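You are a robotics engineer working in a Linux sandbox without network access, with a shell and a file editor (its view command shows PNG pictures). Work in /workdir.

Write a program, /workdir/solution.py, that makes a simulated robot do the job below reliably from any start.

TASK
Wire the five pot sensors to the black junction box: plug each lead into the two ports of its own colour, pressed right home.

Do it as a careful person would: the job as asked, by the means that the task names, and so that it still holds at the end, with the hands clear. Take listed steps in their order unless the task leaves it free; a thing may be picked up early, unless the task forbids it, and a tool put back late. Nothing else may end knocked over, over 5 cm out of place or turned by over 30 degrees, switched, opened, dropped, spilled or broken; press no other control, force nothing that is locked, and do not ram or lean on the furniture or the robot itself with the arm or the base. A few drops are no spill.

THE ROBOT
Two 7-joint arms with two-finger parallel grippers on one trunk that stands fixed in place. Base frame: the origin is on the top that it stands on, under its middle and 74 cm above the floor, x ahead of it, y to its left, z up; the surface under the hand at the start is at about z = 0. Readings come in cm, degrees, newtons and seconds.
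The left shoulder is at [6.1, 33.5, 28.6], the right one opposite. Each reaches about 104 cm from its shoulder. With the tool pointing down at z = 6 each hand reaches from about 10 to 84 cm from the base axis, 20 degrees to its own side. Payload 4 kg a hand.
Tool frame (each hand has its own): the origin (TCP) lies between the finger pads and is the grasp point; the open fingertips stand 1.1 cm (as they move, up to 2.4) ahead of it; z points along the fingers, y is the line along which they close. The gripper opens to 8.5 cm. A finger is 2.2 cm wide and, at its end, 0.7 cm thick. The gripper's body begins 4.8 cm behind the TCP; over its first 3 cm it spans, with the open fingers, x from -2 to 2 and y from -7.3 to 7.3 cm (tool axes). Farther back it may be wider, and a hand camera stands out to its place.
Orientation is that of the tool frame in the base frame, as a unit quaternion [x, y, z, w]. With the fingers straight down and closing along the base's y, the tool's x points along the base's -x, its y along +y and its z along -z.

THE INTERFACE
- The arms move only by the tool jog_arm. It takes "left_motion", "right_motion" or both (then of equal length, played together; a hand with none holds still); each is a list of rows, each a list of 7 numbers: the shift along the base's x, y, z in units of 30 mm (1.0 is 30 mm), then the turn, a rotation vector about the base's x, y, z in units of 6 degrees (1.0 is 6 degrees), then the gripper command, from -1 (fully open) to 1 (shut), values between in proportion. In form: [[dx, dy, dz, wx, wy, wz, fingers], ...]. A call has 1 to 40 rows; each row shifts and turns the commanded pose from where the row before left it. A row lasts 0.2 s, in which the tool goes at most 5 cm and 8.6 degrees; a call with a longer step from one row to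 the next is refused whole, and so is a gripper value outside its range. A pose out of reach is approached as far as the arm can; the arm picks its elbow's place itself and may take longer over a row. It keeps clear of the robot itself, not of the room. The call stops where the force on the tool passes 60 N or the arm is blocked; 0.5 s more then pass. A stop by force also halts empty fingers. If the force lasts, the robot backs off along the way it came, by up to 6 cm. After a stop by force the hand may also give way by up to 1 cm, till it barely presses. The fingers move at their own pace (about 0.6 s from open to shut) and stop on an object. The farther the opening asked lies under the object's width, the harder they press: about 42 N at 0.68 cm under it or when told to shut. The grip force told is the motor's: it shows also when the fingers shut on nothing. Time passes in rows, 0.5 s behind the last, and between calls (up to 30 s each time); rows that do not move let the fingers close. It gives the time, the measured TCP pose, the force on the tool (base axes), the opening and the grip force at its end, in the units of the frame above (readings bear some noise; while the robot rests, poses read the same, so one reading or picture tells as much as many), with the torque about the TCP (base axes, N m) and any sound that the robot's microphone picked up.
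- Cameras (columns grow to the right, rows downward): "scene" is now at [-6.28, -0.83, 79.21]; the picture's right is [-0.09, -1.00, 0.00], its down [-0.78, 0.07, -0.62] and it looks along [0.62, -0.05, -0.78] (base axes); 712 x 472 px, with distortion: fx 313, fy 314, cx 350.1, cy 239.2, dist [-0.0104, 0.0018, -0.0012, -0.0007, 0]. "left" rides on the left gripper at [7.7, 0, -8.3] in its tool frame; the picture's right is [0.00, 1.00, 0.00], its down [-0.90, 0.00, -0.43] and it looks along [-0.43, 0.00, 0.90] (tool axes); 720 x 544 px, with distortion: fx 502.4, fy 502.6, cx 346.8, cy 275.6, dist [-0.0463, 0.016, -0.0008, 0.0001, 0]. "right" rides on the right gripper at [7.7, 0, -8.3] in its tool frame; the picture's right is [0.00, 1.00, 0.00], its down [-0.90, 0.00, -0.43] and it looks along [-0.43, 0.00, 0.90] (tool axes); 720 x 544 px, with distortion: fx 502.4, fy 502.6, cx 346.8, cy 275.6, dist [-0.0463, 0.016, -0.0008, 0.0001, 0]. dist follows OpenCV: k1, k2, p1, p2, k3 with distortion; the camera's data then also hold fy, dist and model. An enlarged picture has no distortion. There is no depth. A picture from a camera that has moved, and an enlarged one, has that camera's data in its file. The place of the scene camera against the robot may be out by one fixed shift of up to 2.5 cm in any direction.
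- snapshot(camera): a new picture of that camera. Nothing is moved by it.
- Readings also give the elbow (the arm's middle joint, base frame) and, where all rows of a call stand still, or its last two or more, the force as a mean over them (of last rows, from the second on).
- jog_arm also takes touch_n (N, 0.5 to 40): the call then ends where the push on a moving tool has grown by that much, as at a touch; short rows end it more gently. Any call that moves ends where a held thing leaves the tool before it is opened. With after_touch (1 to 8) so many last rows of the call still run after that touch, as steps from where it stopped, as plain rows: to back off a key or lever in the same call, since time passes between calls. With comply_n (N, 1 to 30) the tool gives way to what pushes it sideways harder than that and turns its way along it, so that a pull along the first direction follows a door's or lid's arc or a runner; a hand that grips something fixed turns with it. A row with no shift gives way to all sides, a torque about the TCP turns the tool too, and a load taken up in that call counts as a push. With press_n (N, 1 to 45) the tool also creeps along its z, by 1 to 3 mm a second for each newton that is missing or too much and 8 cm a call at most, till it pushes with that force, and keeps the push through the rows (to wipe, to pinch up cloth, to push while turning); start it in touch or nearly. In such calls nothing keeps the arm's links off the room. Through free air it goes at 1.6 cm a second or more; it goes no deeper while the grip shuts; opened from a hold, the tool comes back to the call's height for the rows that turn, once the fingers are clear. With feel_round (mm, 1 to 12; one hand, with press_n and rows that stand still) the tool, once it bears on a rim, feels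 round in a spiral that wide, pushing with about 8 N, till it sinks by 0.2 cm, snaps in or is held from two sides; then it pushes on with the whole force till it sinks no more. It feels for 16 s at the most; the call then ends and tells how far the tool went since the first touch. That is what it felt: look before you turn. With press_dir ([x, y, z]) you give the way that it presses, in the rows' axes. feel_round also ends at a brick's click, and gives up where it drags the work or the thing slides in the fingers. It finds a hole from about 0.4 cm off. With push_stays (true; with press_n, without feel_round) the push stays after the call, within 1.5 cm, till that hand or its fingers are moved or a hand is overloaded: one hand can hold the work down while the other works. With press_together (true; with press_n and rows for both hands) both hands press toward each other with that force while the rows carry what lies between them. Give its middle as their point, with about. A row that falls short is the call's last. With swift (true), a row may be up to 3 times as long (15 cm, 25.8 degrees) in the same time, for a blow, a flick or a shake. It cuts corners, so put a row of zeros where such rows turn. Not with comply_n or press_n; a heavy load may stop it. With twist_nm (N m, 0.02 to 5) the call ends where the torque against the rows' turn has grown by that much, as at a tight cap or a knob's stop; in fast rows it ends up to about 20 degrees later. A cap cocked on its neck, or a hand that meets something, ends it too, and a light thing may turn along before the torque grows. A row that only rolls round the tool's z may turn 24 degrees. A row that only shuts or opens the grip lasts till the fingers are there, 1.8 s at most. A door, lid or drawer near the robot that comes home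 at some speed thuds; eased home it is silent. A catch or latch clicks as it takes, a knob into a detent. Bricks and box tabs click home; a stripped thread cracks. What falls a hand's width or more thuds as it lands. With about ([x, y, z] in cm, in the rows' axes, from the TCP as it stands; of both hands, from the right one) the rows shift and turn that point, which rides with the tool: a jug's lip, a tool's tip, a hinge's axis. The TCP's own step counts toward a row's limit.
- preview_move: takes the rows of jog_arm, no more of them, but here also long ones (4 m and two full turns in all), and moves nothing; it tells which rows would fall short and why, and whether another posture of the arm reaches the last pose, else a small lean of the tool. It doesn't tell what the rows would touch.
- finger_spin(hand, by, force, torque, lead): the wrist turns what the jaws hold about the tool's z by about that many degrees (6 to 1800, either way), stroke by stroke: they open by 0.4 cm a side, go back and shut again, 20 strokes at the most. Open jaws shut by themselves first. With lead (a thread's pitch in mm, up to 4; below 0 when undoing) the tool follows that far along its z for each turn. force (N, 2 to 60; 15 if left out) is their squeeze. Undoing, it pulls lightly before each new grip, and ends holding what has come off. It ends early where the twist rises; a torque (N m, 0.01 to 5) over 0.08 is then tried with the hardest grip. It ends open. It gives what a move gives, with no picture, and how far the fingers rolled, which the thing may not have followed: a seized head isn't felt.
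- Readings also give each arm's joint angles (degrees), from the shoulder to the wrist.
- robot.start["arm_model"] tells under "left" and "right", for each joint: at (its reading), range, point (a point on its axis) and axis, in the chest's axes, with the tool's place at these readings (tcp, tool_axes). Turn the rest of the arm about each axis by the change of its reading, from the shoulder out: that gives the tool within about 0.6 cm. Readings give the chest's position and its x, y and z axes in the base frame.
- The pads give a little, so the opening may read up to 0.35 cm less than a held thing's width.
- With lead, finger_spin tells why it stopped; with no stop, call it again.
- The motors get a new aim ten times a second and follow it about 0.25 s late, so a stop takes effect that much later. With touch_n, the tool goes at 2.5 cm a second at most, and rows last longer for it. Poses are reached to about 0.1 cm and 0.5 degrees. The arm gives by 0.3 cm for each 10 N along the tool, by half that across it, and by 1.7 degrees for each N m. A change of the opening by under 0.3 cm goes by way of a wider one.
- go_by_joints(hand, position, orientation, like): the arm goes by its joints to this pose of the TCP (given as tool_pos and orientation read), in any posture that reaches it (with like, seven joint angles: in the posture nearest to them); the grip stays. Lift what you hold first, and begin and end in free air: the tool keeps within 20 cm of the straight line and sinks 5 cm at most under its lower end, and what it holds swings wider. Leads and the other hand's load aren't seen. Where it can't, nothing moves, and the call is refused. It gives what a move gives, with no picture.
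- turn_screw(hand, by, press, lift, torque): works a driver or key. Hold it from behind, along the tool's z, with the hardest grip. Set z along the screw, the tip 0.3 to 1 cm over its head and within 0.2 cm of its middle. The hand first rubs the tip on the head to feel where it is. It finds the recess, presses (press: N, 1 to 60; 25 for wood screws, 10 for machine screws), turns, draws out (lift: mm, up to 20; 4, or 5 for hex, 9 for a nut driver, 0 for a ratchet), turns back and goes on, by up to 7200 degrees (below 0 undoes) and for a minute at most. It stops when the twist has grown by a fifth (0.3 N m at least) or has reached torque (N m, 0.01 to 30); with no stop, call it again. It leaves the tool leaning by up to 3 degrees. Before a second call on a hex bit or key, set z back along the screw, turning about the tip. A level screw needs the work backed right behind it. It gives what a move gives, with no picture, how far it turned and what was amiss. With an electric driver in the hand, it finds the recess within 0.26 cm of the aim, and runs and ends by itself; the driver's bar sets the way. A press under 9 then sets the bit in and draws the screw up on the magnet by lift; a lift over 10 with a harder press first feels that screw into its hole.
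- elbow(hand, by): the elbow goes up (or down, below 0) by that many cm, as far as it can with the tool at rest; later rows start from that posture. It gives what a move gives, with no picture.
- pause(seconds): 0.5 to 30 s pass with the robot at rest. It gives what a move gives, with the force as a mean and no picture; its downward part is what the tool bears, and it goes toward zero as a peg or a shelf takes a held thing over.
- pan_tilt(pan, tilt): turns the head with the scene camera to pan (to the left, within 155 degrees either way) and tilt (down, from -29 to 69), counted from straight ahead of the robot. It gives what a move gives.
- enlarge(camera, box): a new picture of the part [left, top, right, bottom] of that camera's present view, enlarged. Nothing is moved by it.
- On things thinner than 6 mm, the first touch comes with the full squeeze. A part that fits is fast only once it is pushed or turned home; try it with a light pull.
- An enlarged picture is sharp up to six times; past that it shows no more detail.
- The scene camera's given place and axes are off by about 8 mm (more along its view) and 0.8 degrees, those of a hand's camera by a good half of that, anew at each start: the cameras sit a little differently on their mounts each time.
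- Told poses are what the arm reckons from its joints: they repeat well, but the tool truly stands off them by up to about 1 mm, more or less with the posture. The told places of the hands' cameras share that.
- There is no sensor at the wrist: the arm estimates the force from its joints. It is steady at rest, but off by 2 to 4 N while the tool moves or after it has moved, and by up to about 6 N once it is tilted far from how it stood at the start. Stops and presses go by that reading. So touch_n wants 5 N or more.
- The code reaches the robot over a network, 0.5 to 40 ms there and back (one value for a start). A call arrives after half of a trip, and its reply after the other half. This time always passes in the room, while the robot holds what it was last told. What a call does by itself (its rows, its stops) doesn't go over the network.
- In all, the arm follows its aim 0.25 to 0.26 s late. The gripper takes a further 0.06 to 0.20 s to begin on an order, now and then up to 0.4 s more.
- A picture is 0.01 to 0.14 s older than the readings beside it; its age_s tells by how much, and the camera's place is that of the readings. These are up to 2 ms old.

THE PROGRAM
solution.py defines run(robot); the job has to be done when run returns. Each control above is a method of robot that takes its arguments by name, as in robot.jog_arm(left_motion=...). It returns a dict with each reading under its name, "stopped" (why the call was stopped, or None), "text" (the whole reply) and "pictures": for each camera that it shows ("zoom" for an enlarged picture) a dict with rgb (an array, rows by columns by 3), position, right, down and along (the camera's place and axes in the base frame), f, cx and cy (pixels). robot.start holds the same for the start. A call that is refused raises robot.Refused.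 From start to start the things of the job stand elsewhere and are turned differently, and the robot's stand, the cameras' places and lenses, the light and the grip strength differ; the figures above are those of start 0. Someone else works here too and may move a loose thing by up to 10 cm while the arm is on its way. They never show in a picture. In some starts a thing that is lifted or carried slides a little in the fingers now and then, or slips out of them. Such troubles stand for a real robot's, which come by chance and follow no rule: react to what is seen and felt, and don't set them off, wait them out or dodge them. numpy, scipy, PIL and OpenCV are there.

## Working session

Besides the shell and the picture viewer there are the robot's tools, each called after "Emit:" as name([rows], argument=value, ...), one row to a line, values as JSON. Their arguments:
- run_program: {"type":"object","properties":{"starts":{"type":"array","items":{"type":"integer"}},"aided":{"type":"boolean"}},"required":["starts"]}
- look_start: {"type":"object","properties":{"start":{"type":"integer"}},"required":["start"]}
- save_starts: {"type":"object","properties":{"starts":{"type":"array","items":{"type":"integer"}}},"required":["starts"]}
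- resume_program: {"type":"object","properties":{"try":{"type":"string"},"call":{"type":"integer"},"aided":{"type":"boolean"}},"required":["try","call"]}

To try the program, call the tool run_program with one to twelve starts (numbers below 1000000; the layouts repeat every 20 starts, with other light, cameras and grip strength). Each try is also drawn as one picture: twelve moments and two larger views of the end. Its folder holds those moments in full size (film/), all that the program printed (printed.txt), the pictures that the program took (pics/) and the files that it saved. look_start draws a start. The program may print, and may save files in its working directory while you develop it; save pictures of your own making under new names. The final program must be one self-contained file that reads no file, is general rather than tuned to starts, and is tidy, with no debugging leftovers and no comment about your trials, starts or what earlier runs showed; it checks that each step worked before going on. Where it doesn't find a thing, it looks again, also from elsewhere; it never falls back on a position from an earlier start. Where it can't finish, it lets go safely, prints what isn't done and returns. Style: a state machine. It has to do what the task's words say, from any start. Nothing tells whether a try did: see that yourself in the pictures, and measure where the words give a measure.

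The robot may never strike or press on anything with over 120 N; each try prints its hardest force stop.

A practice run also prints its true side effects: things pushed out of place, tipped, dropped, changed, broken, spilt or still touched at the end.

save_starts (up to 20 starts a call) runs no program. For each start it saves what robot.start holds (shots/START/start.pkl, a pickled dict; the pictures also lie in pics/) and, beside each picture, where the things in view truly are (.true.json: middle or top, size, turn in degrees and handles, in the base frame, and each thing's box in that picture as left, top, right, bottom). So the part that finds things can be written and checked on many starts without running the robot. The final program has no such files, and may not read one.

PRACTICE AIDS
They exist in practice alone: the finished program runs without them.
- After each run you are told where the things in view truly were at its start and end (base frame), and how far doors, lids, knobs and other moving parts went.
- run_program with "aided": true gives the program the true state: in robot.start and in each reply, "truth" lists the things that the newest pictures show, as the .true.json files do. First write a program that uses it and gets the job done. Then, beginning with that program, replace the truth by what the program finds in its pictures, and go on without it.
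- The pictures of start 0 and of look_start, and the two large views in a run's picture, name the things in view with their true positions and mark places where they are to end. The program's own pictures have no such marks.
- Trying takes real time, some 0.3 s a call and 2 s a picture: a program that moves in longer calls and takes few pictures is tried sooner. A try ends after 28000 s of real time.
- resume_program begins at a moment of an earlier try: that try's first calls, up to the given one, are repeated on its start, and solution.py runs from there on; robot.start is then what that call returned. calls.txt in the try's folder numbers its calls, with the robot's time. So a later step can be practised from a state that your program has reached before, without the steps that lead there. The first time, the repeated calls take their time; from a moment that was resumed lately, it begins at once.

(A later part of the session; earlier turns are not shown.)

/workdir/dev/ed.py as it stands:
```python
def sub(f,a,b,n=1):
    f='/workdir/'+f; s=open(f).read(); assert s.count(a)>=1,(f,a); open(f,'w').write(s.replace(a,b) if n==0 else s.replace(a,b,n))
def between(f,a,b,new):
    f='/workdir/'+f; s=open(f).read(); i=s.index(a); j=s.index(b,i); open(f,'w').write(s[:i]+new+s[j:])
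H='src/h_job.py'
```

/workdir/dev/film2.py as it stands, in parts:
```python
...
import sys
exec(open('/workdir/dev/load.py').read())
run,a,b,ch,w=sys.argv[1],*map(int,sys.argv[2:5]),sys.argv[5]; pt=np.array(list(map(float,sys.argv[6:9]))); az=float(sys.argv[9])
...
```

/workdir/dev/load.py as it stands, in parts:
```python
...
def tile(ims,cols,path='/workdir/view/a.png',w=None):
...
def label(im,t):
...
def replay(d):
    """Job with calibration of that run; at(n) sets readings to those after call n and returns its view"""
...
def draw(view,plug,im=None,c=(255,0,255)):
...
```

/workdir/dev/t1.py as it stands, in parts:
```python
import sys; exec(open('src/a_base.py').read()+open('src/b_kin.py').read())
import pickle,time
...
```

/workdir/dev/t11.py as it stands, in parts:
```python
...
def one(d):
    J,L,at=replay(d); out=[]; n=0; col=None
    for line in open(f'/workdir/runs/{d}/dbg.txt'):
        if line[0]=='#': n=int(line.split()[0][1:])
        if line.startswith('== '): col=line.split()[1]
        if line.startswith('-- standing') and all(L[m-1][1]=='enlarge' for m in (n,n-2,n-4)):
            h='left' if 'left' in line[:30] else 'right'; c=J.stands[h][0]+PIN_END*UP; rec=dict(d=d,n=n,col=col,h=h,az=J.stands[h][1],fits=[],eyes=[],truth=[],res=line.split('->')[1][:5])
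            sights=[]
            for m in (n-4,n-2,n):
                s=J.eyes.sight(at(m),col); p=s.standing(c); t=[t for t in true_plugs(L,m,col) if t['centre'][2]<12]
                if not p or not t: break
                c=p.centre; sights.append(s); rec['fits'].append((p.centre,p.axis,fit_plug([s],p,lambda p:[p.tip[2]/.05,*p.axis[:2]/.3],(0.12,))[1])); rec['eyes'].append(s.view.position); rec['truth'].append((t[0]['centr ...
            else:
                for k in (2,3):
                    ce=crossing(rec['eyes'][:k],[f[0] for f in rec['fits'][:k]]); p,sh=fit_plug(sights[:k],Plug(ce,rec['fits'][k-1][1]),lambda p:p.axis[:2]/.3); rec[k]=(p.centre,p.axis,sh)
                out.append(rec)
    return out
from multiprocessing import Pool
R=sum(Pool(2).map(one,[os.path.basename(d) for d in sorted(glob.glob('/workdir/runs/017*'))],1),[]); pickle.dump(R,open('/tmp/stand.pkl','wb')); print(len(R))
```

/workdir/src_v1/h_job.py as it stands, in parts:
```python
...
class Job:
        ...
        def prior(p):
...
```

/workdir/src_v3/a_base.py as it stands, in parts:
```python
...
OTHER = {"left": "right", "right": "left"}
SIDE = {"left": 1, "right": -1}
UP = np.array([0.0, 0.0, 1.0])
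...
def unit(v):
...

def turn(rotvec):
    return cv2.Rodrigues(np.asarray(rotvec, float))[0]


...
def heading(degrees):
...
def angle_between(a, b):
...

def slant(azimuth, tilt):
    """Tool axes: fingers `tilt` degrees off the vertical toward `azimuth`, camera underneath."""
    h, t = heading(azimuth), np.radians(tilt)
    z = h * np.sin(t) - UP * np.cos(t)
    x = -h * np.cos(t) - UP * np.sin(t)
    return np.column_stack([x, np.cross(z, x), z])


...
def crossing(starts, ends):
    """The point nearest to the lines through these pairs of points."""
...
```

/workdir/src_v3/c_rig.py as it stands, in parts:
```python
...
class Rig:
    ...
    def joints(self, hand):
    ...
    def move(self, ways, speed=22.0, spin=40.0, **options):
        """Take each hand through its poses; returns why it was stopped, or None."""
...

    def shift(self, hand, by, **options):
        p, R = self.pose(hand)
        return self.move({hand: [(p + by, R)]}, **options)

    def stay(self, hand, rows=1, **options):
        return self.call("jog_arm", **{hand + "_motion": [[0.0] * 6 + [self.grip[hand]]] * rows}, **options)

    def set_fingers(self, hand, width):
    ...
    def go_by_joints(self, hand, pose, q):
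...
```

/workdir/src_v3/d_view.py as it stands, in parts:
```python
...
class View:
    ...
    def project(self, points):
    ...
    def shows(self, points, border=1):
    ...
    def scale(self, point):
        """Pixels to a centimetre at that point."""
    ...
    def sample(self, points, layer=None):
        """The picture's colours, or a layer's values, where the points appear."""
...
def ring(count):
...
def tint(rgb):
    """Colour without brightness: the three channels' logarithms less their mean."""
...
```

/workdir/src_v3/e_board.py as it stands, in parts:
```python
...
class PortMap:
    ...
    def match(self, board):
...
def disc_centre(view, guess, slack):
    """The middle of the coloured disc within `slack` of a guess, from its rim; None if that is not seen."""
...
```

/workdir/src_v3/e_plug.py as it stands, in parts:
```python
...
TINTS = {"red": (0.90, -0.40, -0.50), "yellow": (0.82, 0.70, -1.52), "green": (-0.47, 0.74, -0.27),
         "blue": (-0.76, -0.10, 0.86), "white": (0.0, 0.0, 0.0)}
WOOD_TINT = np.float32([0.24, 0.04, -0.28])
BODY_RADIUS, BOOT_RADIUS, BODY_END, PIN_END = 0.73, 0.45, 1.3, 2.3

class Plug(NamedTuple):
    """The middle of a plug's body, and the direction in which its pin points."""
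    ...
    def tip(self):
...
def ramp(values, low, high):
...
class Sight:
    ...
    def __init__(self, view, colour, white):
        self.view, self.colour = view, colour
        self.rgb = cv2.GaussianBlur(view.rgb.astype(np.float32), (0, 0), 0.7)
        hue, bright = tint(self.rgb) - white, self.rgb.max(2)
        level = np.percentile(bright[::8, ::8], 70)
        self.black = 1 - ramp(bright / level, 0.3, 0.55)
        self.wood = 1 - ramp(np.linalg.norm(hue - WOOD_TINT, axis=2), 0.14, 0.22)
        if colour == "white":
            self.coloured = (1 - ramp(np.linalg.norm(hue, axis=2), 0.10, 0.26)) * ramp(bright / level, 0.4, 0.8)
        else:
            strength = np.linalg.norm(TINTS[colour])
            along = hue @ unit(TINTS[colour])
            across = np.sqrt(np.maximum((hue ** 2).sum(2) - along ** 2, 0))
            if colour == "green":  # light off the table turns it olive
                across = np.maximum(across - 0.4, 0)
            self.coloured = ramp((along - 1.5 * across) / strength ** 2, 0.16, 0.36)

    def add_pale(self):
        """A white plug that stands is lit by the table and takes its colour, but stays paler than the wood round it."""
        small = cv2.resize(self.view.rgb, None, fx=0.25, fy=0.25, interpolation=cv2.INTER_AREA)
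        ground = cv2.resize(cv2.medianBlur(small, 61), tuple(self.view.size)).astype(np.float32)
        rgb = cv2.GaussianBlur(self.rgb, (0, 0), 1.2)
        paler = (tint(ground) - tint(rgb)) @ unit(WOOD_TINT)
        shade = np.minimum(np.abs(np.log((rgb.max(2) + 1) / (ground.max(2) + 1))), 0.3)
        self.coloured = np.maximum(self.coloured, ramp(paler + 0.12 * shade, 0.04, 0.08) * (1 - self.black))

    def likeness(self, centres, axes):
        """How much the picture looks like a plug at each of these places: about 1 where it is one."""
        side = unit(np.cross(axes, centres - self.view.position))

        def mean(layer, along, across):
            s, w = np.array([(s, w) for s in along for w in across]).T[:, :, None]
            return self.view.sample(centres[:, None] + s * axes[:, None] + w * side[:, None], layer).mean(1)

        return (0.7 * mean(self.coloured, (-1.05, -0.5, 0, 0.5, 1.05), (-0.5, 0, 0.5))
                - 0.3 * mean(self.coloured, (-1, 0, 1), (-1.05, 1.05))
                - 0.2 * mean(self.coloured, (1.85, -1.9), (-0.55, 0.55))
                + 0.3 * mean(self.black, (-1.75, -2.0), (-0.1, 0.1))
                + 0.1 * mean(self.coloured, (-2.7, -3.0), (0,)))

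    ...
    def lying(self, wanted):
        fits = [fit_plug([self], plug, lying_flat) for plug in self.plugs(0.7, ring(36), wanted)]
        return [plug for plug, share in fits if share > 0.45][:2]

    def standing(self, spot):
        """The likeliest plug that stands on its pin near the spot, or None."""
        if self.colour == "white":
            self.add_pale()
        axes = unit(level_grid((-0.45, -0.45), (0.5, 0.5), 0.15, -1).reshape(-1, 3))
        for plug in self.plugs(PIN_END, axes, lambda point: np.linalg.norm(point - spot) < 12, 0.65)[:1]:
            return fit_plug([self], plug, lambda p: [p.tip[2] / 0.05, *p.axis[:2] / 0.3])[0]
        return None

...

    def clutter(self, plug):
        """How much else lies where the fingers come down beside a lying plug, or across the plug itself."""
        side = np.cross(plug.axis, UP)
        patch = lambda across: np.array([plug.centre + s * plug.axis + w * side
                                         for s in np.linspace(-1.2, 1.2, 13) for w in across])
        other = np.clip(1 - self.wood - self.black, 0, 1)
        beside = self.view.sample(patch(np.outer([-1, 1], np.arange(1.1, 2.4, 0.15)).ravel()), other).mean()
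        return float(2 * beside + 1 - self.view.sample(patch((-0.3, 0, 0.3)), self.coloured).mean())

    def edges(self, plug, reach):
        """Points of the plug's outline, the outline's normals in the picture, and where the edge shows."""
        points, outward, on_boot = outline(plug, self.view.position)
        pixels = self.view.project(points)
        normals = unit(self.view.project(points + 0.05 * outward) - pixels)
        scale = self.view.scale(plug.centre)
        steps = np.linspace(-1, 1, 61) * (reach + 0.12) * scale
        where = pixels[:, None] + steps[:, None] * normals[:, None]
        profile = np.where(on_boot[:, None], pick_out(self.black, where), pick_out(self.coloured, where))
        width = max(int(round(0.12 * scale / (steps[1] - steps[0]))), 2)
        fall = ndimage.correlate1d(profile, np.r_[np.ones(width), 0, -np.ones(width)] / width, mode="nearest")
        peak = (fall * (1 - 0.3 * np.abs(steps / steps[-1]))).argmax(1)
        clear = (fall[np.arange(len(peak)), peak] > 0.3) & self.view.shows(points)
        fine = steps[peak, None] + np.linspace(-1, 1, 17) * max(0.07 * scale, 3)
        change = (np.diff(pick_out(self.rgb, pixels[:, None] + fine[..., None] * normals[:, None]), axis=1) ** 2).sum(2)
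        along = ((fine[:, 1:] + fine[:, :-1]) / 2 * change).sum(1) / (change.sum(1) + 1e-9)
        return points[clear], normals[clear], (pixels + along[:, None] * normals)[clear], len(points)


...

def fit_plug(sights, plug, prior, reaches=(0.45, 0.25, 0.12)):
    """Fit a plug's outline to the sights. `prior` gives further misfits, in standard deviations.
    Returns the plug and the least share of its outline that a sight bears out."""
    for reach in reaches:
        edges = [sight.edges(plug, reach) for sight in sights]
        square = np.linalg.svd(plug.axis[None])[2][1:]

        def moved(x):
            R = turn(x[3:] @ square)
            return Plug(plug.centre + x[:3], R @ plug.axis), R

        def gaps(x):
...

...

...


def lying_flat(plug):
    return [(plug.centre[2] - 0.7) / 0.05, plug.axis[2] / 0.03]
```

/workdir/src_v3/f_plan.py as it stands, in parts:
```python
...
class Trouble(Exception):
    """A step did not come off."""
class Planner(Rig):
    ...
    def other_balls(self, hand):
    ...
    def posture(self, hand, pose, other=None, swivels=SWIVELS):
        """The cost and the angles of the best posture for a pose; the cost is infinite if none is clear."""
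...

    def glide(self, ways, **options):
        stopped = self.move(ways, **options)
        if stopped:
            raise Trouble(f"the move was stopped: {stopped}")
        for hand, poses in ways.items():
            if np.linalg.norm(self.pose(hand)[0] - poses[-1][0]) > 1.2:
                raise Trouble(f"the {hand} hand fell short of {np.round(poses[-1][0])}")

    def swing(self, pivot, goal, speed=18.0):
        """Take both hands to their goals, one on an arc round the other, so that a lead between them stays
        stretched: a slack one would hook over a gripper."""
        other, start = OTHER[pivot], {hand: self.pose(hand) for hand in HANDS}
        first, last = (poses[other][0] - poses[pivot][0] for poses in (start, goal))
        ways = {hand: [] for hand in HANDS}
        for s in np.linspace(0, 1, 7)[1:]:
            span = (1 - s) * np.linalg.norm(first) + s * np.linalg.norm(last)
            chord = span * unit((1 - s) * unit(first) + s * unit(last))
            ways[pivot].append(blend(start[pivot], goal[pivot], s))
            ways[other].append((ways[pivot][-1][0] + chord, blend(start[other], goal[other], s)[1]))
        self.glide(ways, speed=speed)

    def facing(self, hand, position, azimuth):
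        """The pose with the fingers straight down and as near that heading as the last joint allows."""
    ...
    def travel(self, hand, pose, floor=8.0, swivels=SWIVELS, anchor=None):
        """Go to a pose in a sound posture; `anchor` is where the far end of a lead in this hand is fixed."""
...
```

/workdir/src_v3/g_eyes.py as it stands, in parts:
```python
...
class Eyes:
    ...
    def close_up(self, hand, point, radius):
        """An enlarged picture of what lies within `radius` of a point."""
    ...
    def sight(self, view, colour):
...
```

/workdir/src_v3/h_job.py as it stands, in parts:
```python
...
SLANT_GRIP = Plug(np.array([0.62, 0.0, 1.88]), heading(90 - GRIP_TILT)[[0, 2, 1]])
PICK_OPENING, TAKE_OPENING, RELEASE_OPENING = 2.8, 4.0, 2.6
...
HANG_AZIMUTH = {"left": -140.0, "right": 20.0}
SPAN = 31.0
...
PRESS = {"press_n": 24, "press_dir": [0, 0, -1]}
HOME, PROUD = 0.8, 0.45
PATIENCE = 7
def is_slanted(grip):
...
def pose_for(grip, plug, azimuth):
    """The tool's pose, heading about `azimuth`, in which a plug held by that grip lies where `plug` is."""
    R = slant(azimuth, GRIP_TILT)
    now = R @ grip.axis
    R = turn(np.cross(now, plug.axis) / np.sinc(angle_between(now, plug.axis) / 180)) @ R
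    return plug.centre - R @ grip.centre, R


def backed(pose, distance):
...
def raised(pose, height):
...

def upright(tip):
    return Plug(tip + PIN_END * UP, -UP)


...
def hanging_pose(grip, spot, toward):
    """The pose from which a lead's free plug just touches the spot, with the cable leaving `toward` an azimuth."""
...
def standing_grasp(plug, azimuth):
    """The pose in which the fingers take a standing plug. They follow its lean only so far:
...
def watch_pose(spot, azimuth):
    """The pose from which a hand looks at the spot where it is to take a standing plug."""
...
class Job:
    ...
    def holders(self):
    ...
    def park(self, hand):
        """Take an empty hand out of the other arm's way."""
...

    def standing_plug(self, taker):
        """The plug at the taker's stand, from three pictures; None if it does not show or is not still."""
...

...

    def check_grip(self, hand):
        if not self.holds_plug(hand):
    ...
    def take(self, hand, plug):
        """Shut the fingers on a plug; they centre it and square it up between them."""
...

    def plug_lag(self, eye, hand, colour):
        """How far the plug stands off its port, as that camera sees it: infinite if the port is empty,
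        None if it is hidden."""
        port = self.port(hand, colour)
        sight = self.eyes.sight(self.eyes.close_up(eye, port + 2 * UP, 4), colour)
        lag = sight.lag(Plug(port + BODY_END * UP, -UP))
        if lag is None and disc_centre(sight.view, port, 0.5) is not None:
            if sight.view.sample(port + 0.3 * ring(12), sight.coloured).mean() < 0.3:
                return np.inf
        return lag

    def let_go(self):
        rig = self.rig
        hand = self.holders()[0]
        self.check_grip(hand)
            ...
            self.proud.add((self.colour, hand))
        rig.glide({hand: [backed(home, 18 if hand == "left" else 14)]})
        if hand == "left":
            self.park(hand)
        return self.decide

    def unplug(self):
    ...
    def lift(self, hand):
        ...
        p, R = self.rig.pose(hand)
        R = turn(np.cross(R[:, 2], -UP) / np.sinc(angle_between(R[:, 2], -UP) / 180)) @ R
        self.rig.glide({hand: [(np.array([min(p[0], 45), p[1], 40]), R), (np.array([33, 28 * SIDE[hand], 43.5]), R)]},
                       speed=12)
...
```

```bash
cd /workdir; cat > /tmp/b.py <<'E'
exec(open('/workdir/dev/load.py').read())
R=pickle.load(open('/tmp/stand.pkl','rb'))
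def still(r,a,b): return np.linalg.norm(np.subtract(r['truth'][a][0],r['truth'][b][0]))<.15 and abs(r['truth'][a][1]-r['truth'][b][1])<=1 and r['truth'][b][0][2]<2.35
S=[r for r in R if still(r,0,1) and r['truth'][0][1]<28]
tl=lambda a:angle_between(a,-UP); ims=[]; C={}
for r in S:
    e=[tl(r['fits'][k][1])-r['truth'][k][1] for k in range(2)]
    if max(map(abs,e))>7:
        print(r['d'][-3:],r['n'],r['col'],r['h'],np.round(e),r['truth'][0][1],[round(f[2],2) for f in r['fits']])
        if len(ims)<12:
            if r['d'] not in C: C[r['d']]=replay(r['d'])
            J,L,at=C[r['d']]; k=int(np.argmax(np.abs(e))); v=at(r['n']-4+2*k); p=Plug(*r['fits'][k][:2]); u,w=v.project(p.centre).astype(int); h=int(3.2*v.scale(p.centre))
            s=J.eyes.sight(v,r['col']); s.add_pale() if r['col']=='white' else 0
            for im in (draw(v,p),np.dstack([s.coloured,s.coloured,s.black]).__mul__(255).astype(np.uint8)): ims.append(cv2.resize(np.pad(im,((h,h),(h,h),(0,0)))[w:w+2*h,u:u+2*h],(300,300)))
print(Counter(r['col'] for r in S))
tile(ims,6)
E
python /tmp/b.py
```

```text
140 295 yellow right [-11.  -4.] 19 [np.float64(0.64), np.float64(0.79), np.float64(0.67)]
142 325 yellow right [ 3. 14.] 16 [np.float64(0.9), np.float64(0.79), np.float64(0.81)]
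142 395 blue right [ 2. 17.] 18 [np.float64(0.55), np.float64(0.57), np.float64(0.88)]
142 402 blue right [ 0. 14.] 20 [np.float64(0.4), np.float64(0.52), np.float64(0.79)]
142 591 blue right [22. 15.] 16 [np.float64(0.62), np.float64(0.62), np.float64(0.26)]
142 598 blue right [ 2. -7.] 18 [np.float64(0.52), np.float64(0.48), np.float64(0.55)]
142 605 blue right [-9. -5.] 18 [np.float64(0.48), np.float64(0.48), np.float64(0.55)]
142 634 blue right [24.  3.] 17 [np.float64(0.5), np.float64(0.64), np.float64(0.48)]
142 641 blue right [-14. -16.] 17 [np.float64(0.45), np.float64(0.5), np.float64(0.48)]
142 648 blue right [ 26. -16.] 17 [np.float64(0.45), np.float64(0.5), np.float64(0.45)]
142 655 blue right [20. 36.] 17 [np.float64(0.55), np.float64(0.38), np.float64(0.52)]
143 332 yellow right [ 2. 13.] 18 [np.float64(0.9), np.float64(0.79), np.float64(0.76)]
143 339 yellow right [ 1. 19.] 19 [np.float64(0.9), np.float64(0.74), np.float64(0.86)]
146 296 yellow right [10.  1.] 13 [np.float64(0.81), np.float64(0.93), np.float64(0.88)]
146 410 blue right [ 2. 12.] 18 [np.float64(0.67), np.float64(0.57), np.float64(0.71)]
146 420 blue right [-11.  -0.] 17 [np.float64(0.31), np.float64(0.69), np.float64(0.6)]
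146 427 blue right [-11.  -0.] 17 [np.float64(0.4), np.float64(0.69), np.float64(0.45)]
146 434 blue right [-12.  -0.] 17 [np.float64(0.31), np.float64(0.69), np.float64(0.69)]
147 119 green right [ 3. 19.] 6 [np.float64(1.0), np.float64(0.93), np.float64(1.0)]
147 405 yellow right [ 1. -9.] 17 [np.float64(0.9), np.float64(0.67), np.float64(0.83)]
150 339 yellow right [  0. -11.] 19 [np.float64(0.9), np.float64(0.64), np.float64(0.86)]
150 585 blue right [ 3. -9.] 17 [np.float64(0.88), np.float64(0.45), np.float64(0.9)]
150 592 blue right [  8. -10.] 17 [np.float64(0.88), np.float64(0.45), np.float64(0.9)]
151 601 yellow right [21. -6.] 20 [np.float64(0.76), np.float64(0.74), np.float64(0.76)]
151 608 yellow right [-4.  9.] 20 [np.float64(0.74), np.float64(0.79), np.float64(0.76)]
151 615 yellow right [15. -1.] 15 [np.float64(0.83), np.float64(0.86), np.float64(0.79)]
151 692 blue right [-14.   0.] 19 [np.float64(0.38), np.float64(0.6), np.float64(0.48)]
Counter({'blue': 45, 'red': 33, 'green': 30, 'yellow': 20, 'white': 19})
```

View /workdir/view/a.png

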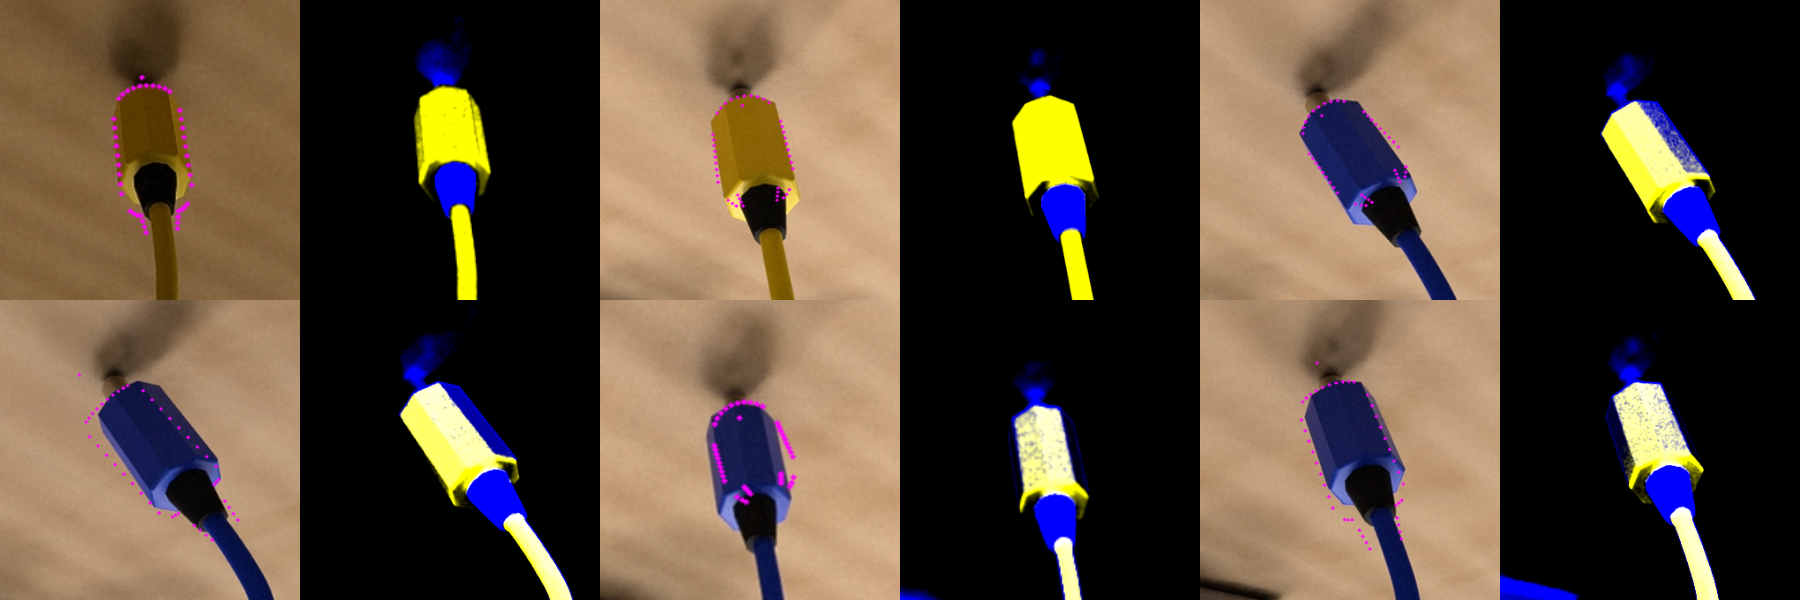

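```bash
cd /workdir; cat > /tmp/e.py <<'E'
import sys; sys.path.insert(0,'/workdir/dev')
from ed import *
P='src/e_plug.py'
between(P,'    def add_pale(self):','    def likeness(','''    def add_dull(self):
        """A plug that stands is lit by the table, which dulls its colour, but it stays unlike the wood round it."""
        small = cv2.resize(self.view.rgb, None, fx=0.25, fy=0.25, interpolation=cv2.INTER_AREA)
        ground = cv2.resize(cv2.medianBlur(small, 61), tuple(self.view.size)).astype(np.float32)
        rgb = cv2.GaussianBlur(self.rgb, (0, 0), 1.2)
        hue, wood = tint(rgb) - self.white, tint(ground) - self.white
        if self.colour == "white":
            shade = np.minimum(np.abs(np.log((rgb.max(2) + 1) / (ground.max(2) + 1))), 0.3)
            dull = ramp((wood - hue) @ unit(WOOD_TINT) + 0.12 * shade, 0.04, 0.08) * (1 - self.black)
        else:
            aim = unit(TINTS[self.colour])
            dull = ramp(hue @ aim - np.maximum(wood @ aim, 0), 0.15, 0.28) * (hue @ aim > 0.7 * np.linalg.norm(hue, axis=2))
            self.black *= 1 - dull
        self.coloured = np.maximum(self.coloured, dull)

''')
sub(P,'''        if self.colour == "white":
            self.add_pale()
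''','''        self.add_dull()
''')
sub(P,'self.view, self.colour = view, colour','self.view, self.colour, self.white = view, colour, white')
E
python /tmp/e.py; sed -i "s/s.add_pale() if r\['col'\]=='white' else 0/s.add_dull()/; s/\[round(f\[2\],2) for/[round(float(f[2]),2) for/" /tmp/b.py; cd dev; python t11.py 2>&1 | tail -1; python /tmp/b.py
```

```text
218
147 119 green right [ 3. 19.] 6 [1.0, 0.93, 1.0]
150 508 blue left [-18.   0.] 22 [1.0, 1.0, 1.0]
Counter({'blue': 46, 'red': 33, 'green': 30, 'yellow': 20, 'white': 19})
```

View /workdir/view/a.png

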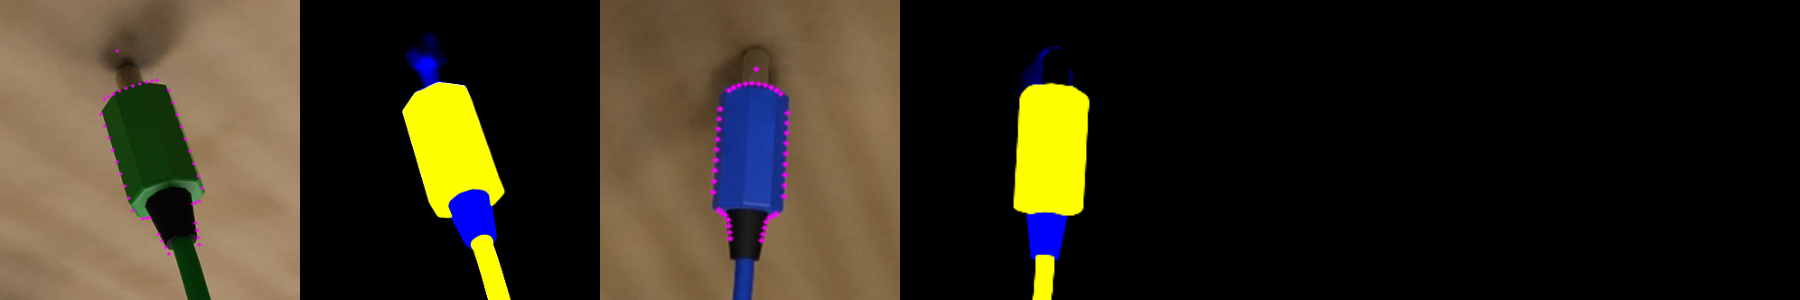

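```bash
cd /workdir; cat > /tmp/c.py <<'E'
exec(open('/workdir/dev/load.py').read())
R=pickle.load(open('/tmp/stand.pkl','rb'))
def still(r,a,b): return np.linalg.norm(np.subtract(r['truth'][a][0],r['truth'][b][0]))<.15 and abs(r['truth'][a][1]-r['truth'][b][1])<=1 and r['truth'][b][0][2]<2.35
def miss(r,k):
    c=crossing(r['eyes'][:k],[f[0] for f in r['fits'][:k]]); return c,max(np.linalg.norm(np.cross(unit(f[0]-e),c-e)) for f,e in zip(r['fits'][:k],r['eyes']))
S=[r for r in R if still(r,0,1) and still(r,1,2) and r['truth'][0][1]<28]; print(len(S),'still of',len(R))
pc=lambda v:np.round(np.percentile(v,[0,3,25,50,75,97,100]),2)
tl=lambda a:angle_between(a,-UP)
def planes(r,k):
    N=np.array([unit(np.cross(f[0]-e,f[1])) for f,e in zip(r['fits'][:k],r['eyes'])]); m=unit(np.mean([f[1] for f in r['fits'][:k]],0))
    return unit(np.linalg.solve(N.T@N+.03*np.eye(3),.03*m))
print('single pos',pc([np.linalg.norm(r['fits'][2][0]-r['truth'][2][0]) for r in S]))
for k in (2,3):
    print('joint',k,'tilt err',pc([tl(r[k][1])-r['truth'][k-1][1] for r in S]),'share',pc([r[k][2] for r in S]),'\n tipz',pc([Plug(*r[k][:2]).tip[2] for r in S]))
    print(' planes tilt err',pc([tl(planes(r,k))-r['truth'][k-1][1] for r in S]),'miss',pc([miss(r,k)[1] for r in S]),'\n tipz',pc([Plug(miss(r,k)[0],planes(r,k)).tip[2] for r in S]))
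M=[r for r in R if max(np.linalg.norm(np.subtract(r['truth'][a][0],r['truth'][a+1][0])) for a in (0,1))>.35]
print('moved share',pc([r[3][2] for r in M]),'miss',pc([miss(r,3)[1] for r in M]))
E
python /tmp/c.py
```

```text
115 still of 218
single pos [0.02 0.05 0.11 0.15 0.23 0.46 0.49]
joint 2 tilt err [-2.16 -0.73  1.02  1.98  2.69  5.17  6.91] share [0.81 0.88 0.98 1.   1.   1.   1.  ] 
 tipz [-0.36 -0.17  0.04  0.13  0.18  0.35  0.51]
 planes tilt err [-6.54 -0.76  0.15  0.79  1.23  3.62  6.35] miss [0.   0.   0.01 0.02 0.03 0.05 0.08] 
 tipz [-0.4  -0.24  0.02  0.12  0.19  0.38  0.6 ]
joint 3 tilt err [-1.01 -0.79  1.14  1.9   2.59  5.37 22.8 ] share [0.07 0.22 0.86 0.95 1.   1.   1.  ] 
 tipz [-0.29 -0.15  0.02  0.08  0.14  0.22  0.34]
 planes tilt err [-7.65 -0.89  0.07  0.62  1.21  3.09  4.35] miss [0.01 0.02 0.03 0.05 0.07 0.13 0.17] 
 tipz [-0.34 -0.16  0.01  0.07  0.13  0.21  0.24]
moved share [0.   0.   0.   0.02 0.07 0.3  0.5 ] miss [0.09 0.21 0.42 0.87 1.68 3.11 4.51]
```

```bash
cd /workdir; cat > dev/moved.py <<'E'
# which untouched things moved between looks
import sys,pickle,glob,numpy as np,re
for d in sorted(glob.glob(f'/workdir/runs/{sys.argv[1]}*/log.pkl')):
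    s,L=pickle.load(open(d,'rb')); last={}; out=[]; touched={}; n=0
    for line in open(d[:-7]+'dbg.txt'):
        if line[0]=='#': n=int(line.split()[0][1:])
        m=re.match(r'== (\w+) hand_over',line)
        if m: touched.setdefault(m[1],n-2)
    for n,(c,k,r) in enumerate([(0,0,s)]+L):
        for t in r.get('truth') or []:
            nm=t['name']
            if nm.endswith('plug') or n>=touched.get(nm.split()[0],1e9): continue
            p=np.array(t['centre'])
            if nm in last and np.linalg.norm(p-last[nm][1])>1.5: out.append(f"{nm} #{last[nm][0]}-{n} {np.linalg.norm(p-last[nm][1]):.0f}cm")
            last[nm]=n,p
    print(d.split('/')[-2],touched,'|',out[:5])
E
python dev/moved.py 01[457] | cut -c1-230; grep -h "^-- line_up" runs/01[457]*/dbg.txt | sed 's/.*-> \[//; s/,.*//' | sort -g | uniq -c | awk '{printf "%s:%s ",$2,$1}'
```

```text
014_start100 {'green': 30, 'red': 131} | []
014_start101 {'green': 30, 'red': 111} | []
014_start103 {'green': 30, 'red': 99} | []
014_start104 {'green': 30, 'red': 253, 'white': 343} | []
014_start106 {'green': 30, 'red': 93} | []
014_start109 {'green': 30, 'red': 93, 'white': 215} | []
015_start122 {'green': 40, 'red': 107, 'white': 175, 'yellow': 272, 'blue': 573} | []
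015_start123 {'green': 40, 'red': 114, 'white': 226, 'yellow': 320} | []
015_start126 {'green': 40, 'red': 107, 'white': 182} | []
015_start127 {'green': 40, 'red': 107, 'white': 481, 'yellow': 556} | []
015_start130 {} | []
015_start131 {'green': 40, 'red': 114} | []
015_start134 {'green': 40, 'red': 316} | []
017_start140 {'green': 39, 'red': 116, 'white': 186, 'yellow': 264, 'blue': 348} | []
017_start142 {'green': 39, 'red': 115, 'white': 200, 'yellow': 287, 'blue': 364} | []
017_start143 {'green': 39, 'red': 116, 'white': 215, 'yellow': 294, 'blue': 379} | []
017_start146 {'green': 39, 'red': 116, 'white': 193, 'yellow': 265, 'blue': 335} | []
017_start147 {'green': 39, 'red': 159, 'white': 293, 'yellow': 367, 'blue': 444} | []
017_start150 {'green': 39, 'red': 117, 'white': 208, 'yellow': 287, 'blue': 483} | ['blue lead #288-289 34cm', 'blue lead #289-290 2cm', 'blue lead #291-292 31cm', 'blue lead #292-293 4cm', 'blue lead #293-294 3cm']
017_start151 {'green': 39, 'red': 394, 'white': 477, 'yellow': 563, 'blue': 654} | []
017_start154 {'green': 39, 'red': 116, 'white': 194, 'yellow': 267, 'blue': 340} | []
None:11 -0.08:2 -0.06:2 -0.04:2 -0.02:3 0.00:7 0.02:1 0.04:8 0.06:9 0.08:4 0.10:7 0.12:9 0.14:9 0.16:9 0.18:8 0.20:2 0.22:2 0.24:3 
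```

```bash
cd /workdir; cat > /tmp/e.py <<'E'
import sys; sys.path.insert(0,'/workdir/dev')
from ed import *
P='src/e_plug.py'; F='src/f_plan.py'
# single-sight fit, triangulation
between(P,'def fit_plug(','def lying_flat','''def fit_plug(sight, plug, prior):
    """Fit a plug's outline to a sight. `prior` gives further misfits, in standard deviations.
    Returns the plug and the share of its outline that the sight bears out."""
    for reach in (0.45, 0.25, 0.12):
        points, normals, seen, count = sight.edges(plug, reach)
        square = np.linalg.svd(plug.axis[None])[2][1:]

        def moved(x):
            R = turn(x[3:] @ square)
            return Plug(plug.centre + x[:3], R @ plug.axis), R

        def gaps(x):
            new, R = moved(x)
            pixels = sight.view.project(new.centre + (points - plug.centre) @ R.T)
            return ((pixels - seen) * normals).sum(1) / sight.view.scale(plug.centre)

        def misfit(x):
            gap = gaps(x) / 0.04
            return np.r_[np.sign(gap) * np.sqrt(np.log1p(gap ** 2)), prior(moved(x)[0]), x / 3]

        x = least_squares(misfit, np.zeros(5), method="lm", max_nfev=120).x
        share = (np.abs(gaps(x)) < 0.09).sum() / count
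        plug = moved(x)[0]
    return plug, share


def triangulate(places, plugs):
    """The plug that cameras at these places saw as these plugs; None if it cannot have stood still."""
    centres, axes = map(np.array, zip(*plugs))
    centre, rays = crossing(places, centres), unit(centres - places)
    if np.linalg.norm(np.cross(rays, centre - places), axis=1).max() > 0.25:
        return None
    normals = unit(np.cross(rays, axes))
    return Plug(centre, unit(np.linalg.solve(normals.T @ normals + 0.03 * np.eye(3), axes.mean(0))))


''')
sub(P,'fit_plug([self], plug','fit_plug(self, plug',0)
between(P,'    def clutter(self, plug):','    def edges(','''    def clutter(self, plug):
        """How much else lies where the fingers come down beside a lying plug, or across the plug itself."""
        side = np.cross(plug.axis, UP)
        patch = lambda across: np.array([plug.centre + s * plug.axis + w * side
                                         for s in np.linspace(-1.2, 1.2, 13) for w in across])
        other = np.clip(1 - self.wood - self.black, 0, 1)
        beside = self.view.sample(patch(np.outer([-1, 1], np.arange(1.1, 2.4, 0.15)).ravel()), other).mean()
        return float(2 * beside + 1 - self.view.sample(patch((-0.3, 0, 0.3)), self.coloured).mean())

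    def free_length(self, plug):
        """How far a lying plug's cable runs before anything lies across it."""
        count, parts = cv2.connectedComponents((self.coloured > 0.5).astype(np.uint8))
        stub = plug.centre - 3.0 * plug.axis - 0.3 * UP + 0.4 * ring(16)
        columns, rows = np.clip(self.view.project(stub), 0, self.view.size - 1).astype(int).T
        found = parts[rows, columns]
        if not found.any():
            return 0.0
        area = np.sum(parts == np.bincount(found[found > 0]).argmax()) / self.view.scale(plug.centre) ** 2
        return float(area / CABLE_WIDTH)

''')
sub(P,'BODY_RADIUS, BOOT_RADIUS, BODY_END, PIN_END = 0.73, 0.45, 1.3, 2.3','BODY_RADIUS, BOOT_RADIUS, BODY_END, PIN_END, CABLE_WIDTH = 0.73, 0.45, 1.3, 2.3, 0.4')
sub(P,'count, parts = cv2.connectedComponents((self.coloured > 0.5).astype(np.uint8))','parts = cv2.connectedComponents((self.coloured > 0.5).astype(np.uint8))[1]')

between(F,'    def glide(self','    def swing(','''    def glide(self, ways, **options):
        """Like `move`, but it has to arrive."""
        for _ in range(2):
            stopped = self.move(ways, **options)
            if stopped:
                raise Trouble(f"the move was stopped: {stopped}")
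            ways = {hand: poses[-1:] for hand, poses in ways.items()
                    if np.linalg.norm(self.pose(hand)[0] - poses[-1][0]) > 1.0}
            if not ways:
                return
        raise Trouble(f"the {' and the '.join(ways)} hand fell short")

    def raise_elbow(self, hand):
        """jog_arm lets the elbow drift outward, toward the wall: bring it up again."""
        pose = self.pose(hand)
        q = self.posture(hand, pose, self.other_balls(hand))[1]
        if q is not None and np.abs(q - self.joints(hand)).max() > np.radians(18):
            stopped = self.go_by_joints(hand, pose, q)
            if stopped:
                raise Trouble(f"the {hand} hand was stopped: {stopped}")

''')
between('src/c_rig.py','    def shift(','    def stay(','')

between(H,'    def standing_plug(','    def check_grip(','''    def standing_plug(self, taker, good):
        """The plug at the taker's stand; None if it does not show or is not still. The third and nearest
        look is only for a plug that stands `good`, since the hand might else touch its cable."""
        rig, eyes = self.rig, self.eyes
        spot, azimuth = self.stands[taker]
        plug, places, plugs = upright(spot), [], []
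        for radius, back, aside in ((9, None, None), (5, 9, 6), (4.5, 5, 0)):
            if plugs:
                p, R = backed(pose_for(SLANT_GRIP, upright(plug.tip * [1, 1, 0]), azimuth), back)
                rig.glide({taker: [(p + aside * heading(azimuth + 90 * SIDE[taker]), R)]})
            view = eyes.close_up(taker, plug.centre, radius)
            plug = eyes.sight(view, self.colour).standing(plug.centre)
            places, plugs = places + [view.position], plugs + [plug]
            if plug and len(plugs) > 1:
                plug = triangulate(places, plugs)
            if not plug or not -1 < plug.tip[2] < 6:
                return None
            if len(plugs) == 2 and (plug.tip[2] > 2 * LANDED or not good(plug)):
                return plug
        ray = plug.centre - places[-1]
        return plug if plug.tip[2] > LANDED else Plug(plug.centre - ray * plug.tip[2] / ray[2], plug.axis)

    def stand_up(self, giver, hang):
        """Land the free plug on its pin, and draw its cable away from the taker till it stands upright."""
        rig, taker = self.rig, OTHER[giver]
        spot, azimuth = self.stands[taker]
        ahead = heading(azimuth)
        draw, depth = (6 if is_slanted(self.held[giver]) else 3) * ahead, 0.8
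        rig.glide({giver: [raised(hang, 0.8)]}, speed=3)
        rig.glide({giver: [raised(hang, -depth)]}, speed=0.8)
        for attempt in range(9):
            rig.travel(taker, watch_pose(spot, azimuth), near=25)
            rig.glide({giver: [(hang[0] + draw - (depth + draw @ draw / 70) * UP, hang[1])]}, speed=2.5)
            rig.stay(giver, 3)
            self.check_grip(giver)
            good = lambda plug: plug.axis @ ahead < 0.12 + 0.03 * attempt and angle_between(plug.axis, -UP) < 18 + 2 * attempt
            plug = self.standing_plug(taker, good)
            if not plug:
                depth += 0.6
            elif plug.tip[2] > (LANDED if good(plug) else 2 * LANDED):
                depth += plug.tip[2] + 0.2
            elif not good(plug):
                lean = plug.axis * [1, 1, 0]
                draw = capped(draw + capped(25 * lean + ahead, 7), 15)
                depth -= 6 * lean @ lean
            else:
                return plug
        raise Trouble("the free plug does not stand still on its pin")

    def hand_over(self):
        rig = self.rig
        giver = self.holders()[0]
        taker = OTHER[giver]
        spot, azimuth = self.stands[taker]
        toward = HANG_AZIMUTH[giver] if is_slanted(self.held[giver]) else azimuth + 180
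        hang = hanging_pose(self.held[giver], spot, toward)
        rig.set_fingers(taker, TAKE_OPENING)
        rig.travel(taker, watch_pose(spot, azimuth))
        if rig.pose(giver)[0][2] < 30:
            rig.glide({giver: [raised(hang, -3), raised(hang, 1.5)]}, speed=12)
            if giver == "right":
                rig.raise_elbow(giver)
        else:
            rig.travel(giver, raised(hang, 4), floor=34)
        plug = self.stand_up(giver, hang)
        grasp = standing_grasp(plug, azimuth)
        if rig.posture(taker, grasp)[1] is None:
            raise Trouble("the free plug stands out of reach")
        rig.glide({taker: [backed(grasp, 5)]})
        rig.glide({taker: [grasp]}, speed=6)
        self.take(taker, plug)
        clear, apart = spot - 7 * heading(azimuth) + 16 * UP, unit(heading(max(azimuth, -85)) + 0.6 * UP)
        if is_slanted(self.held[giver]):
            away = rig.facing(giver, clear + SPAN * apart, toward)
        else:
            away = clear + (SPAN + 2) * apart, hang[1]
        rig.swing(taker, {taker: (clear, slant(azimuth - 10, 15)), giver: away})
        rig.raise_elbow("right")
        return self.decide

''')
sub(H,'HOME, PROUD = 0.8, 0.45','HOME, PROUD, LANDED = 0.8, 0.45, 0.35')
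sub('src/a_base.py','def turn(rotvec)','''def capped(v, length):
    return v * min(1.0, length / max(np.linalg.norm(v), 1e-9))


def turn(rotvec)''')
sub(H,'''            rig.travel(taker, watch_pose(spot, azimuth), near=25)''','''            if attempt:
                rig.glide({taker: [watch_pose(spot, azimuth)]})''')

# withdrawal
between(H,'    def plug_lag(','    def let_go(','''    def plug_lag(self, eye, hand, colour):
        """How far the plug stands off its port, as that camera sees it: infinite if the port's black socket
        shows bare, None if neither shows."""
        port = self.port(hand, colour)
        sight = self.eyes.sight(self.eyes.close_up(eye, port + 2 * UP, 4), colour)
        lag = sight.lag(Plug(port + BODY_END * UP, -UP))
        centre = disc_centre(sight.view, port, 0.5) if lag is None else None
        if centre is not None:
            socket, disc = (np.median(sight.view.sample(centre + r * ring(24)).max(-1)) for r in (0.48, 0.95))
            if socket < 0.45 * disc and sight.view.sample(centre + 0.48 * ring(24), sight.coloured).mean() < 0.3:
                return np.inf
        return lag

''')
sub(H,'''        rig.glide({hand: [backed(home, 18 if hand == "left" else 14)]})
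        if hand == "left":
            self.park(hand)
        return self.decide
''','''        self.withdraw(hand)
        if hand == "left":
            self.park(hand)
        return self.decide

    def withdraw(self, hand):
        """Rise over the board with the fingers straight down, so that a loop of cable round them slides off."""
        board, (p, R) = self.rig.board, self.rig.pose(hand)
        across = ((p - board.origin) @ board.axes)[1]
        top = board.origin + board.axes @ [2.6, across / 2, 27], straightened(R)
        self.rig.glide({hand: [(p + 0.45 * (top[0] - p), top[1]), top]}, speed=12)
''')
sub(H,'def upright(tip):','''def straightened(R):
    """The nearest tool axes with the fingers straight down."""
    return turned_onto(R[:, 2], -UP) @ R


def upright(tip):''')
sub(H,'''    now = R @ grip.axis
    R = turn(np.cross(now, plug.axis) / np.sinc(angle_between(now, plug.axis) / 180)) @ R
''','''    R = turned_onto(R @ grip.axis, plug.axis) @ R
''')
sub(H,'''        R = turn(np.cross(R[:, 2], -UP) / np.sinc(angle_between(R[:, 2], -UP) / 180)) @ R
''','''        R = straightened(R)
''')
sub('src/a_base.py','def slant(','''def turned_onto(a, b):
    """The least turn that takes the direction a to b."""
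    return turn(np.cross(a, b) / np.sinc(angle_between(a, b) / 180))


def slant(''')
E
python /tmp/e.py
cat > /tmp/a.py <<'E'
exec(open('/workdir/dev/load.py').read())
# bare sockets: check the test on empty ports (line_up close-ups) and on filled ones (inspection)
import re
def test(J,v,port,col):
    s=J.eyes.sight(v,col); lag=s.lag(Plug(port+BODY_END*UP,-UP)); c=disc_centre(s.view,port,.5)
    if c is None: return lag,None
    so,di=(np.median(s.view.sample(c+r*ring(24)).max(-1)) for r in (.48,.95)); return lag,round(float(so/di),2),round(float(s.view.sample(c+.48*ring(24),s.coloured).mean()),1)
for d in ('017_start140','017_start143','017_start147'):
    J,L,at=replay(d); E=[];F=[]
    for line in open(f'/workdir/runs/{d}/dbg.txt'):
        if line[0]=='#': n=int(line.split()[0][1:])
        if line.startswith('== '): col=line.split()[1]
        m=re.match(r"-- line_up\['(\w+)",line)
        if m: E.append((col[0],)+test(J,at(n),J.port(m[1],col),col))
        m=re.match(r"-- plug_lag\['\w+', '(\w+)', '(\w+)",line)
        if m: F.append((m[2][0],)+test(J,at(n),J.port(m[1],m[2]),m[2]))
    f=lambda X:' '.join(':'.join('%.2f'%v if isinstance(v,float) else str(v) for v in x) for x in X)
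    print('empty',f(E)); print('full',f([x for x in F if x[2] is not None]))
E
python /tmp/a.py
```

```text
empty g:None:0.10:0.00 g:None:0.36:0.00 r:None:0.06:0.00 r:None:0.28:0.40 w:None:0.06:0.00 w:-0.06:0.27:0.00 y:None:0.06:0.00 y:None:0.22:0.00 b:None:0.09:0.00 b:None:0.32:0.00
full g:0.10:0.92:1.00 g:0.06:0.61:1.00 r:0.04:0.64:1.00 w:0.06:0.91:1.00 w:0.08:0.76:0.70 y:0.14:0.87:1.00 y:0.06:0.76:1.00 b:0.12:0.77:1.00 b:-0.12:0.56:1.00 b:-0.02:0.45:1.00 r:-0.14:0.50:1.00 r:-0.14:0.62:1.00 w:-0.12:0.71:0.70 w:None:0.68:0.50 y:-0.18:0.63:1.00 y:-0.14:0.83:1.00 g:0.22:0.80:1.00 b:-0.10:0.51:1.00 r:-0.14:0.62:1.00 y:-0.06:0.69:1.00 y:-0.16:0.82:1.00
empty g:None:0.10:0.00 g:-0.70:0.38:0.00 r:None:0.06:0.00 r:None:0.36:0.00 w:None:0.05:0.00 w:None:0.23:0.00 y:None:0.06:0.00 y:None:0.22:0.00 b:None:0.08:0.00 b:None:0.28:0.00
full g:0.08:0.89:1.00 g:0.14:0.53:1.00 r:0.04:1.00:1.00 w:0.06:0.94:1.00 w:0.10:0.76:0.80 y:None:0.90:1.00 y:0.26:0.73:1.00 b:0.28:0.92:1.00 b:0.06:0.65:1.00 b:0.18:0.65:1.00 g:0.16:0.60:1.00 r:0.12:0.73:1.00 r:0.04:0.75:1.00 w:0.16:0.78:0.80 w:0.22:0.59:0.20 y:0.16:0.75:1.00 y:0.12:0.76:1.00 g:-0.10:0.73:1.00
empty g:None:0.10:0.00 g:None:0.36:0.00 r:None:0.07:0.10 r:None:0.28:0.00 w:None:0.06:0.00 w:-0.32:0.34:0.20 y:None:0.08:0.00 y:None:0.24:0.00 b:None:0.10:0.00 b:None:0.40:0.00 w:None:None
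full g:-0.08:0.92:1.00 g:0.08:0.67:1.00 r:0.10:0.66:1.00 w:0.10:0.69:0.70 y:0.10:0.71:1.00 b:0.18:0.91:1.00 b:0.10:0.64:1.00 b:0.04:0.58:1.00 b:0.02:0.42:1.00 g:0.02:0.62:1.00 r:0.02:0.63:1.00 r:-0.04:0.67:1.00 w:None:0.66:0.40 w:None:0.56:0.50 y:None:0.67:1.00 y:-0.04:0.80:1.00 g:0.22:0.71:1.00 w:0.80:0.81:0.80 y:0.30:0.87:1.00 b:0.04:0.57:1.00 b:0.02:0.44:1.00 g:None:0.51:1.00 g:0.02:0.63:1.00 r:0.04:0.66:1.00 r:-0.04:0.68:1.00 w:None:0.56:0.50 y:None:0.66:1.00 y:-0.04:0.79:1.00 g:0.22:0.69:1.00 w:None:0.92:0.90 y:0.20:0.83:1.00
```

```bash
cd /workdir; grep -n "plug_lag.*white" runs/017_start147/dbg.txt | cut -c1-70; cat > /tmp/a.py <<'E'
exec(open('/workdir/dev/load.py').read())
import re
ims=[]
for d in ('017_start147','017_start143','017_start140'):
    J,L,at=replay(d)
    for line in open(f'/workdir/runs/{d}/dbg.txt'):
        if line[0]=='#': n=int(line.split()[0][1:])
        m=re.match(r"-- plug_lag\['\w+', '(\w+)', '(\w+)'\] -> (\S+)",line)
        if m and (m[3] in('None','inf') or float(m[3])>.27): ims.append(label(at(n).rgb.copy(),f'{d[-3:]} {n} {m[1]} {m[2]} {m[3]}'))
print(len(ims)); tile(ims[:18],6,w=320)
E
python /tmp/a.py
```

```text
426:-- plug_lag['left', 'left', 'white'] -> -0.14 TRUTH [37.5, -1.0, 1
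449:-- plug_lag['right', 'right', 'white'] -> 0.10 TRUTH [49.8, 22.6, 
670:-- plug_lag['right', 'left', 'white'] -> None TRUTH [49.8, 22.5, 5
672:-- plug_lag['right', 'right', 'white'] -> None TRUTH [49.8, 22.5, 
684:-- plug_lag['left', 'left', 'white'] -> 0.80 TRUTH [49.8, 22.5, 5.
686:-- plug_lag['left', 'right', 'white'] -> None TRUTH [49.8, 22.5, 5
697:-- plug_lag['left', 'left', 'white'] -> None TRUTH [49.8, 22.5, 5.
715:-- plug_lag['left', 'left', 'white'] -> None TRUTH [49.8, 22.5, 5.
736:-- plug_lag['right', 'left', 'white'] -> None TRUTH [49.8, 22.5, 5
738:-- plug_lag['right', 'right', 'white'] -> None TRUTH [49.8, 22.5, 
750:-- plug_lag['left', 'left', 'white'] -> None TRUTH [49.8, 22.5, 5.
752:-- plug_lag['left', 'right', 'white'] -> None TRUTH [49.8, 22.5, 5
22
```

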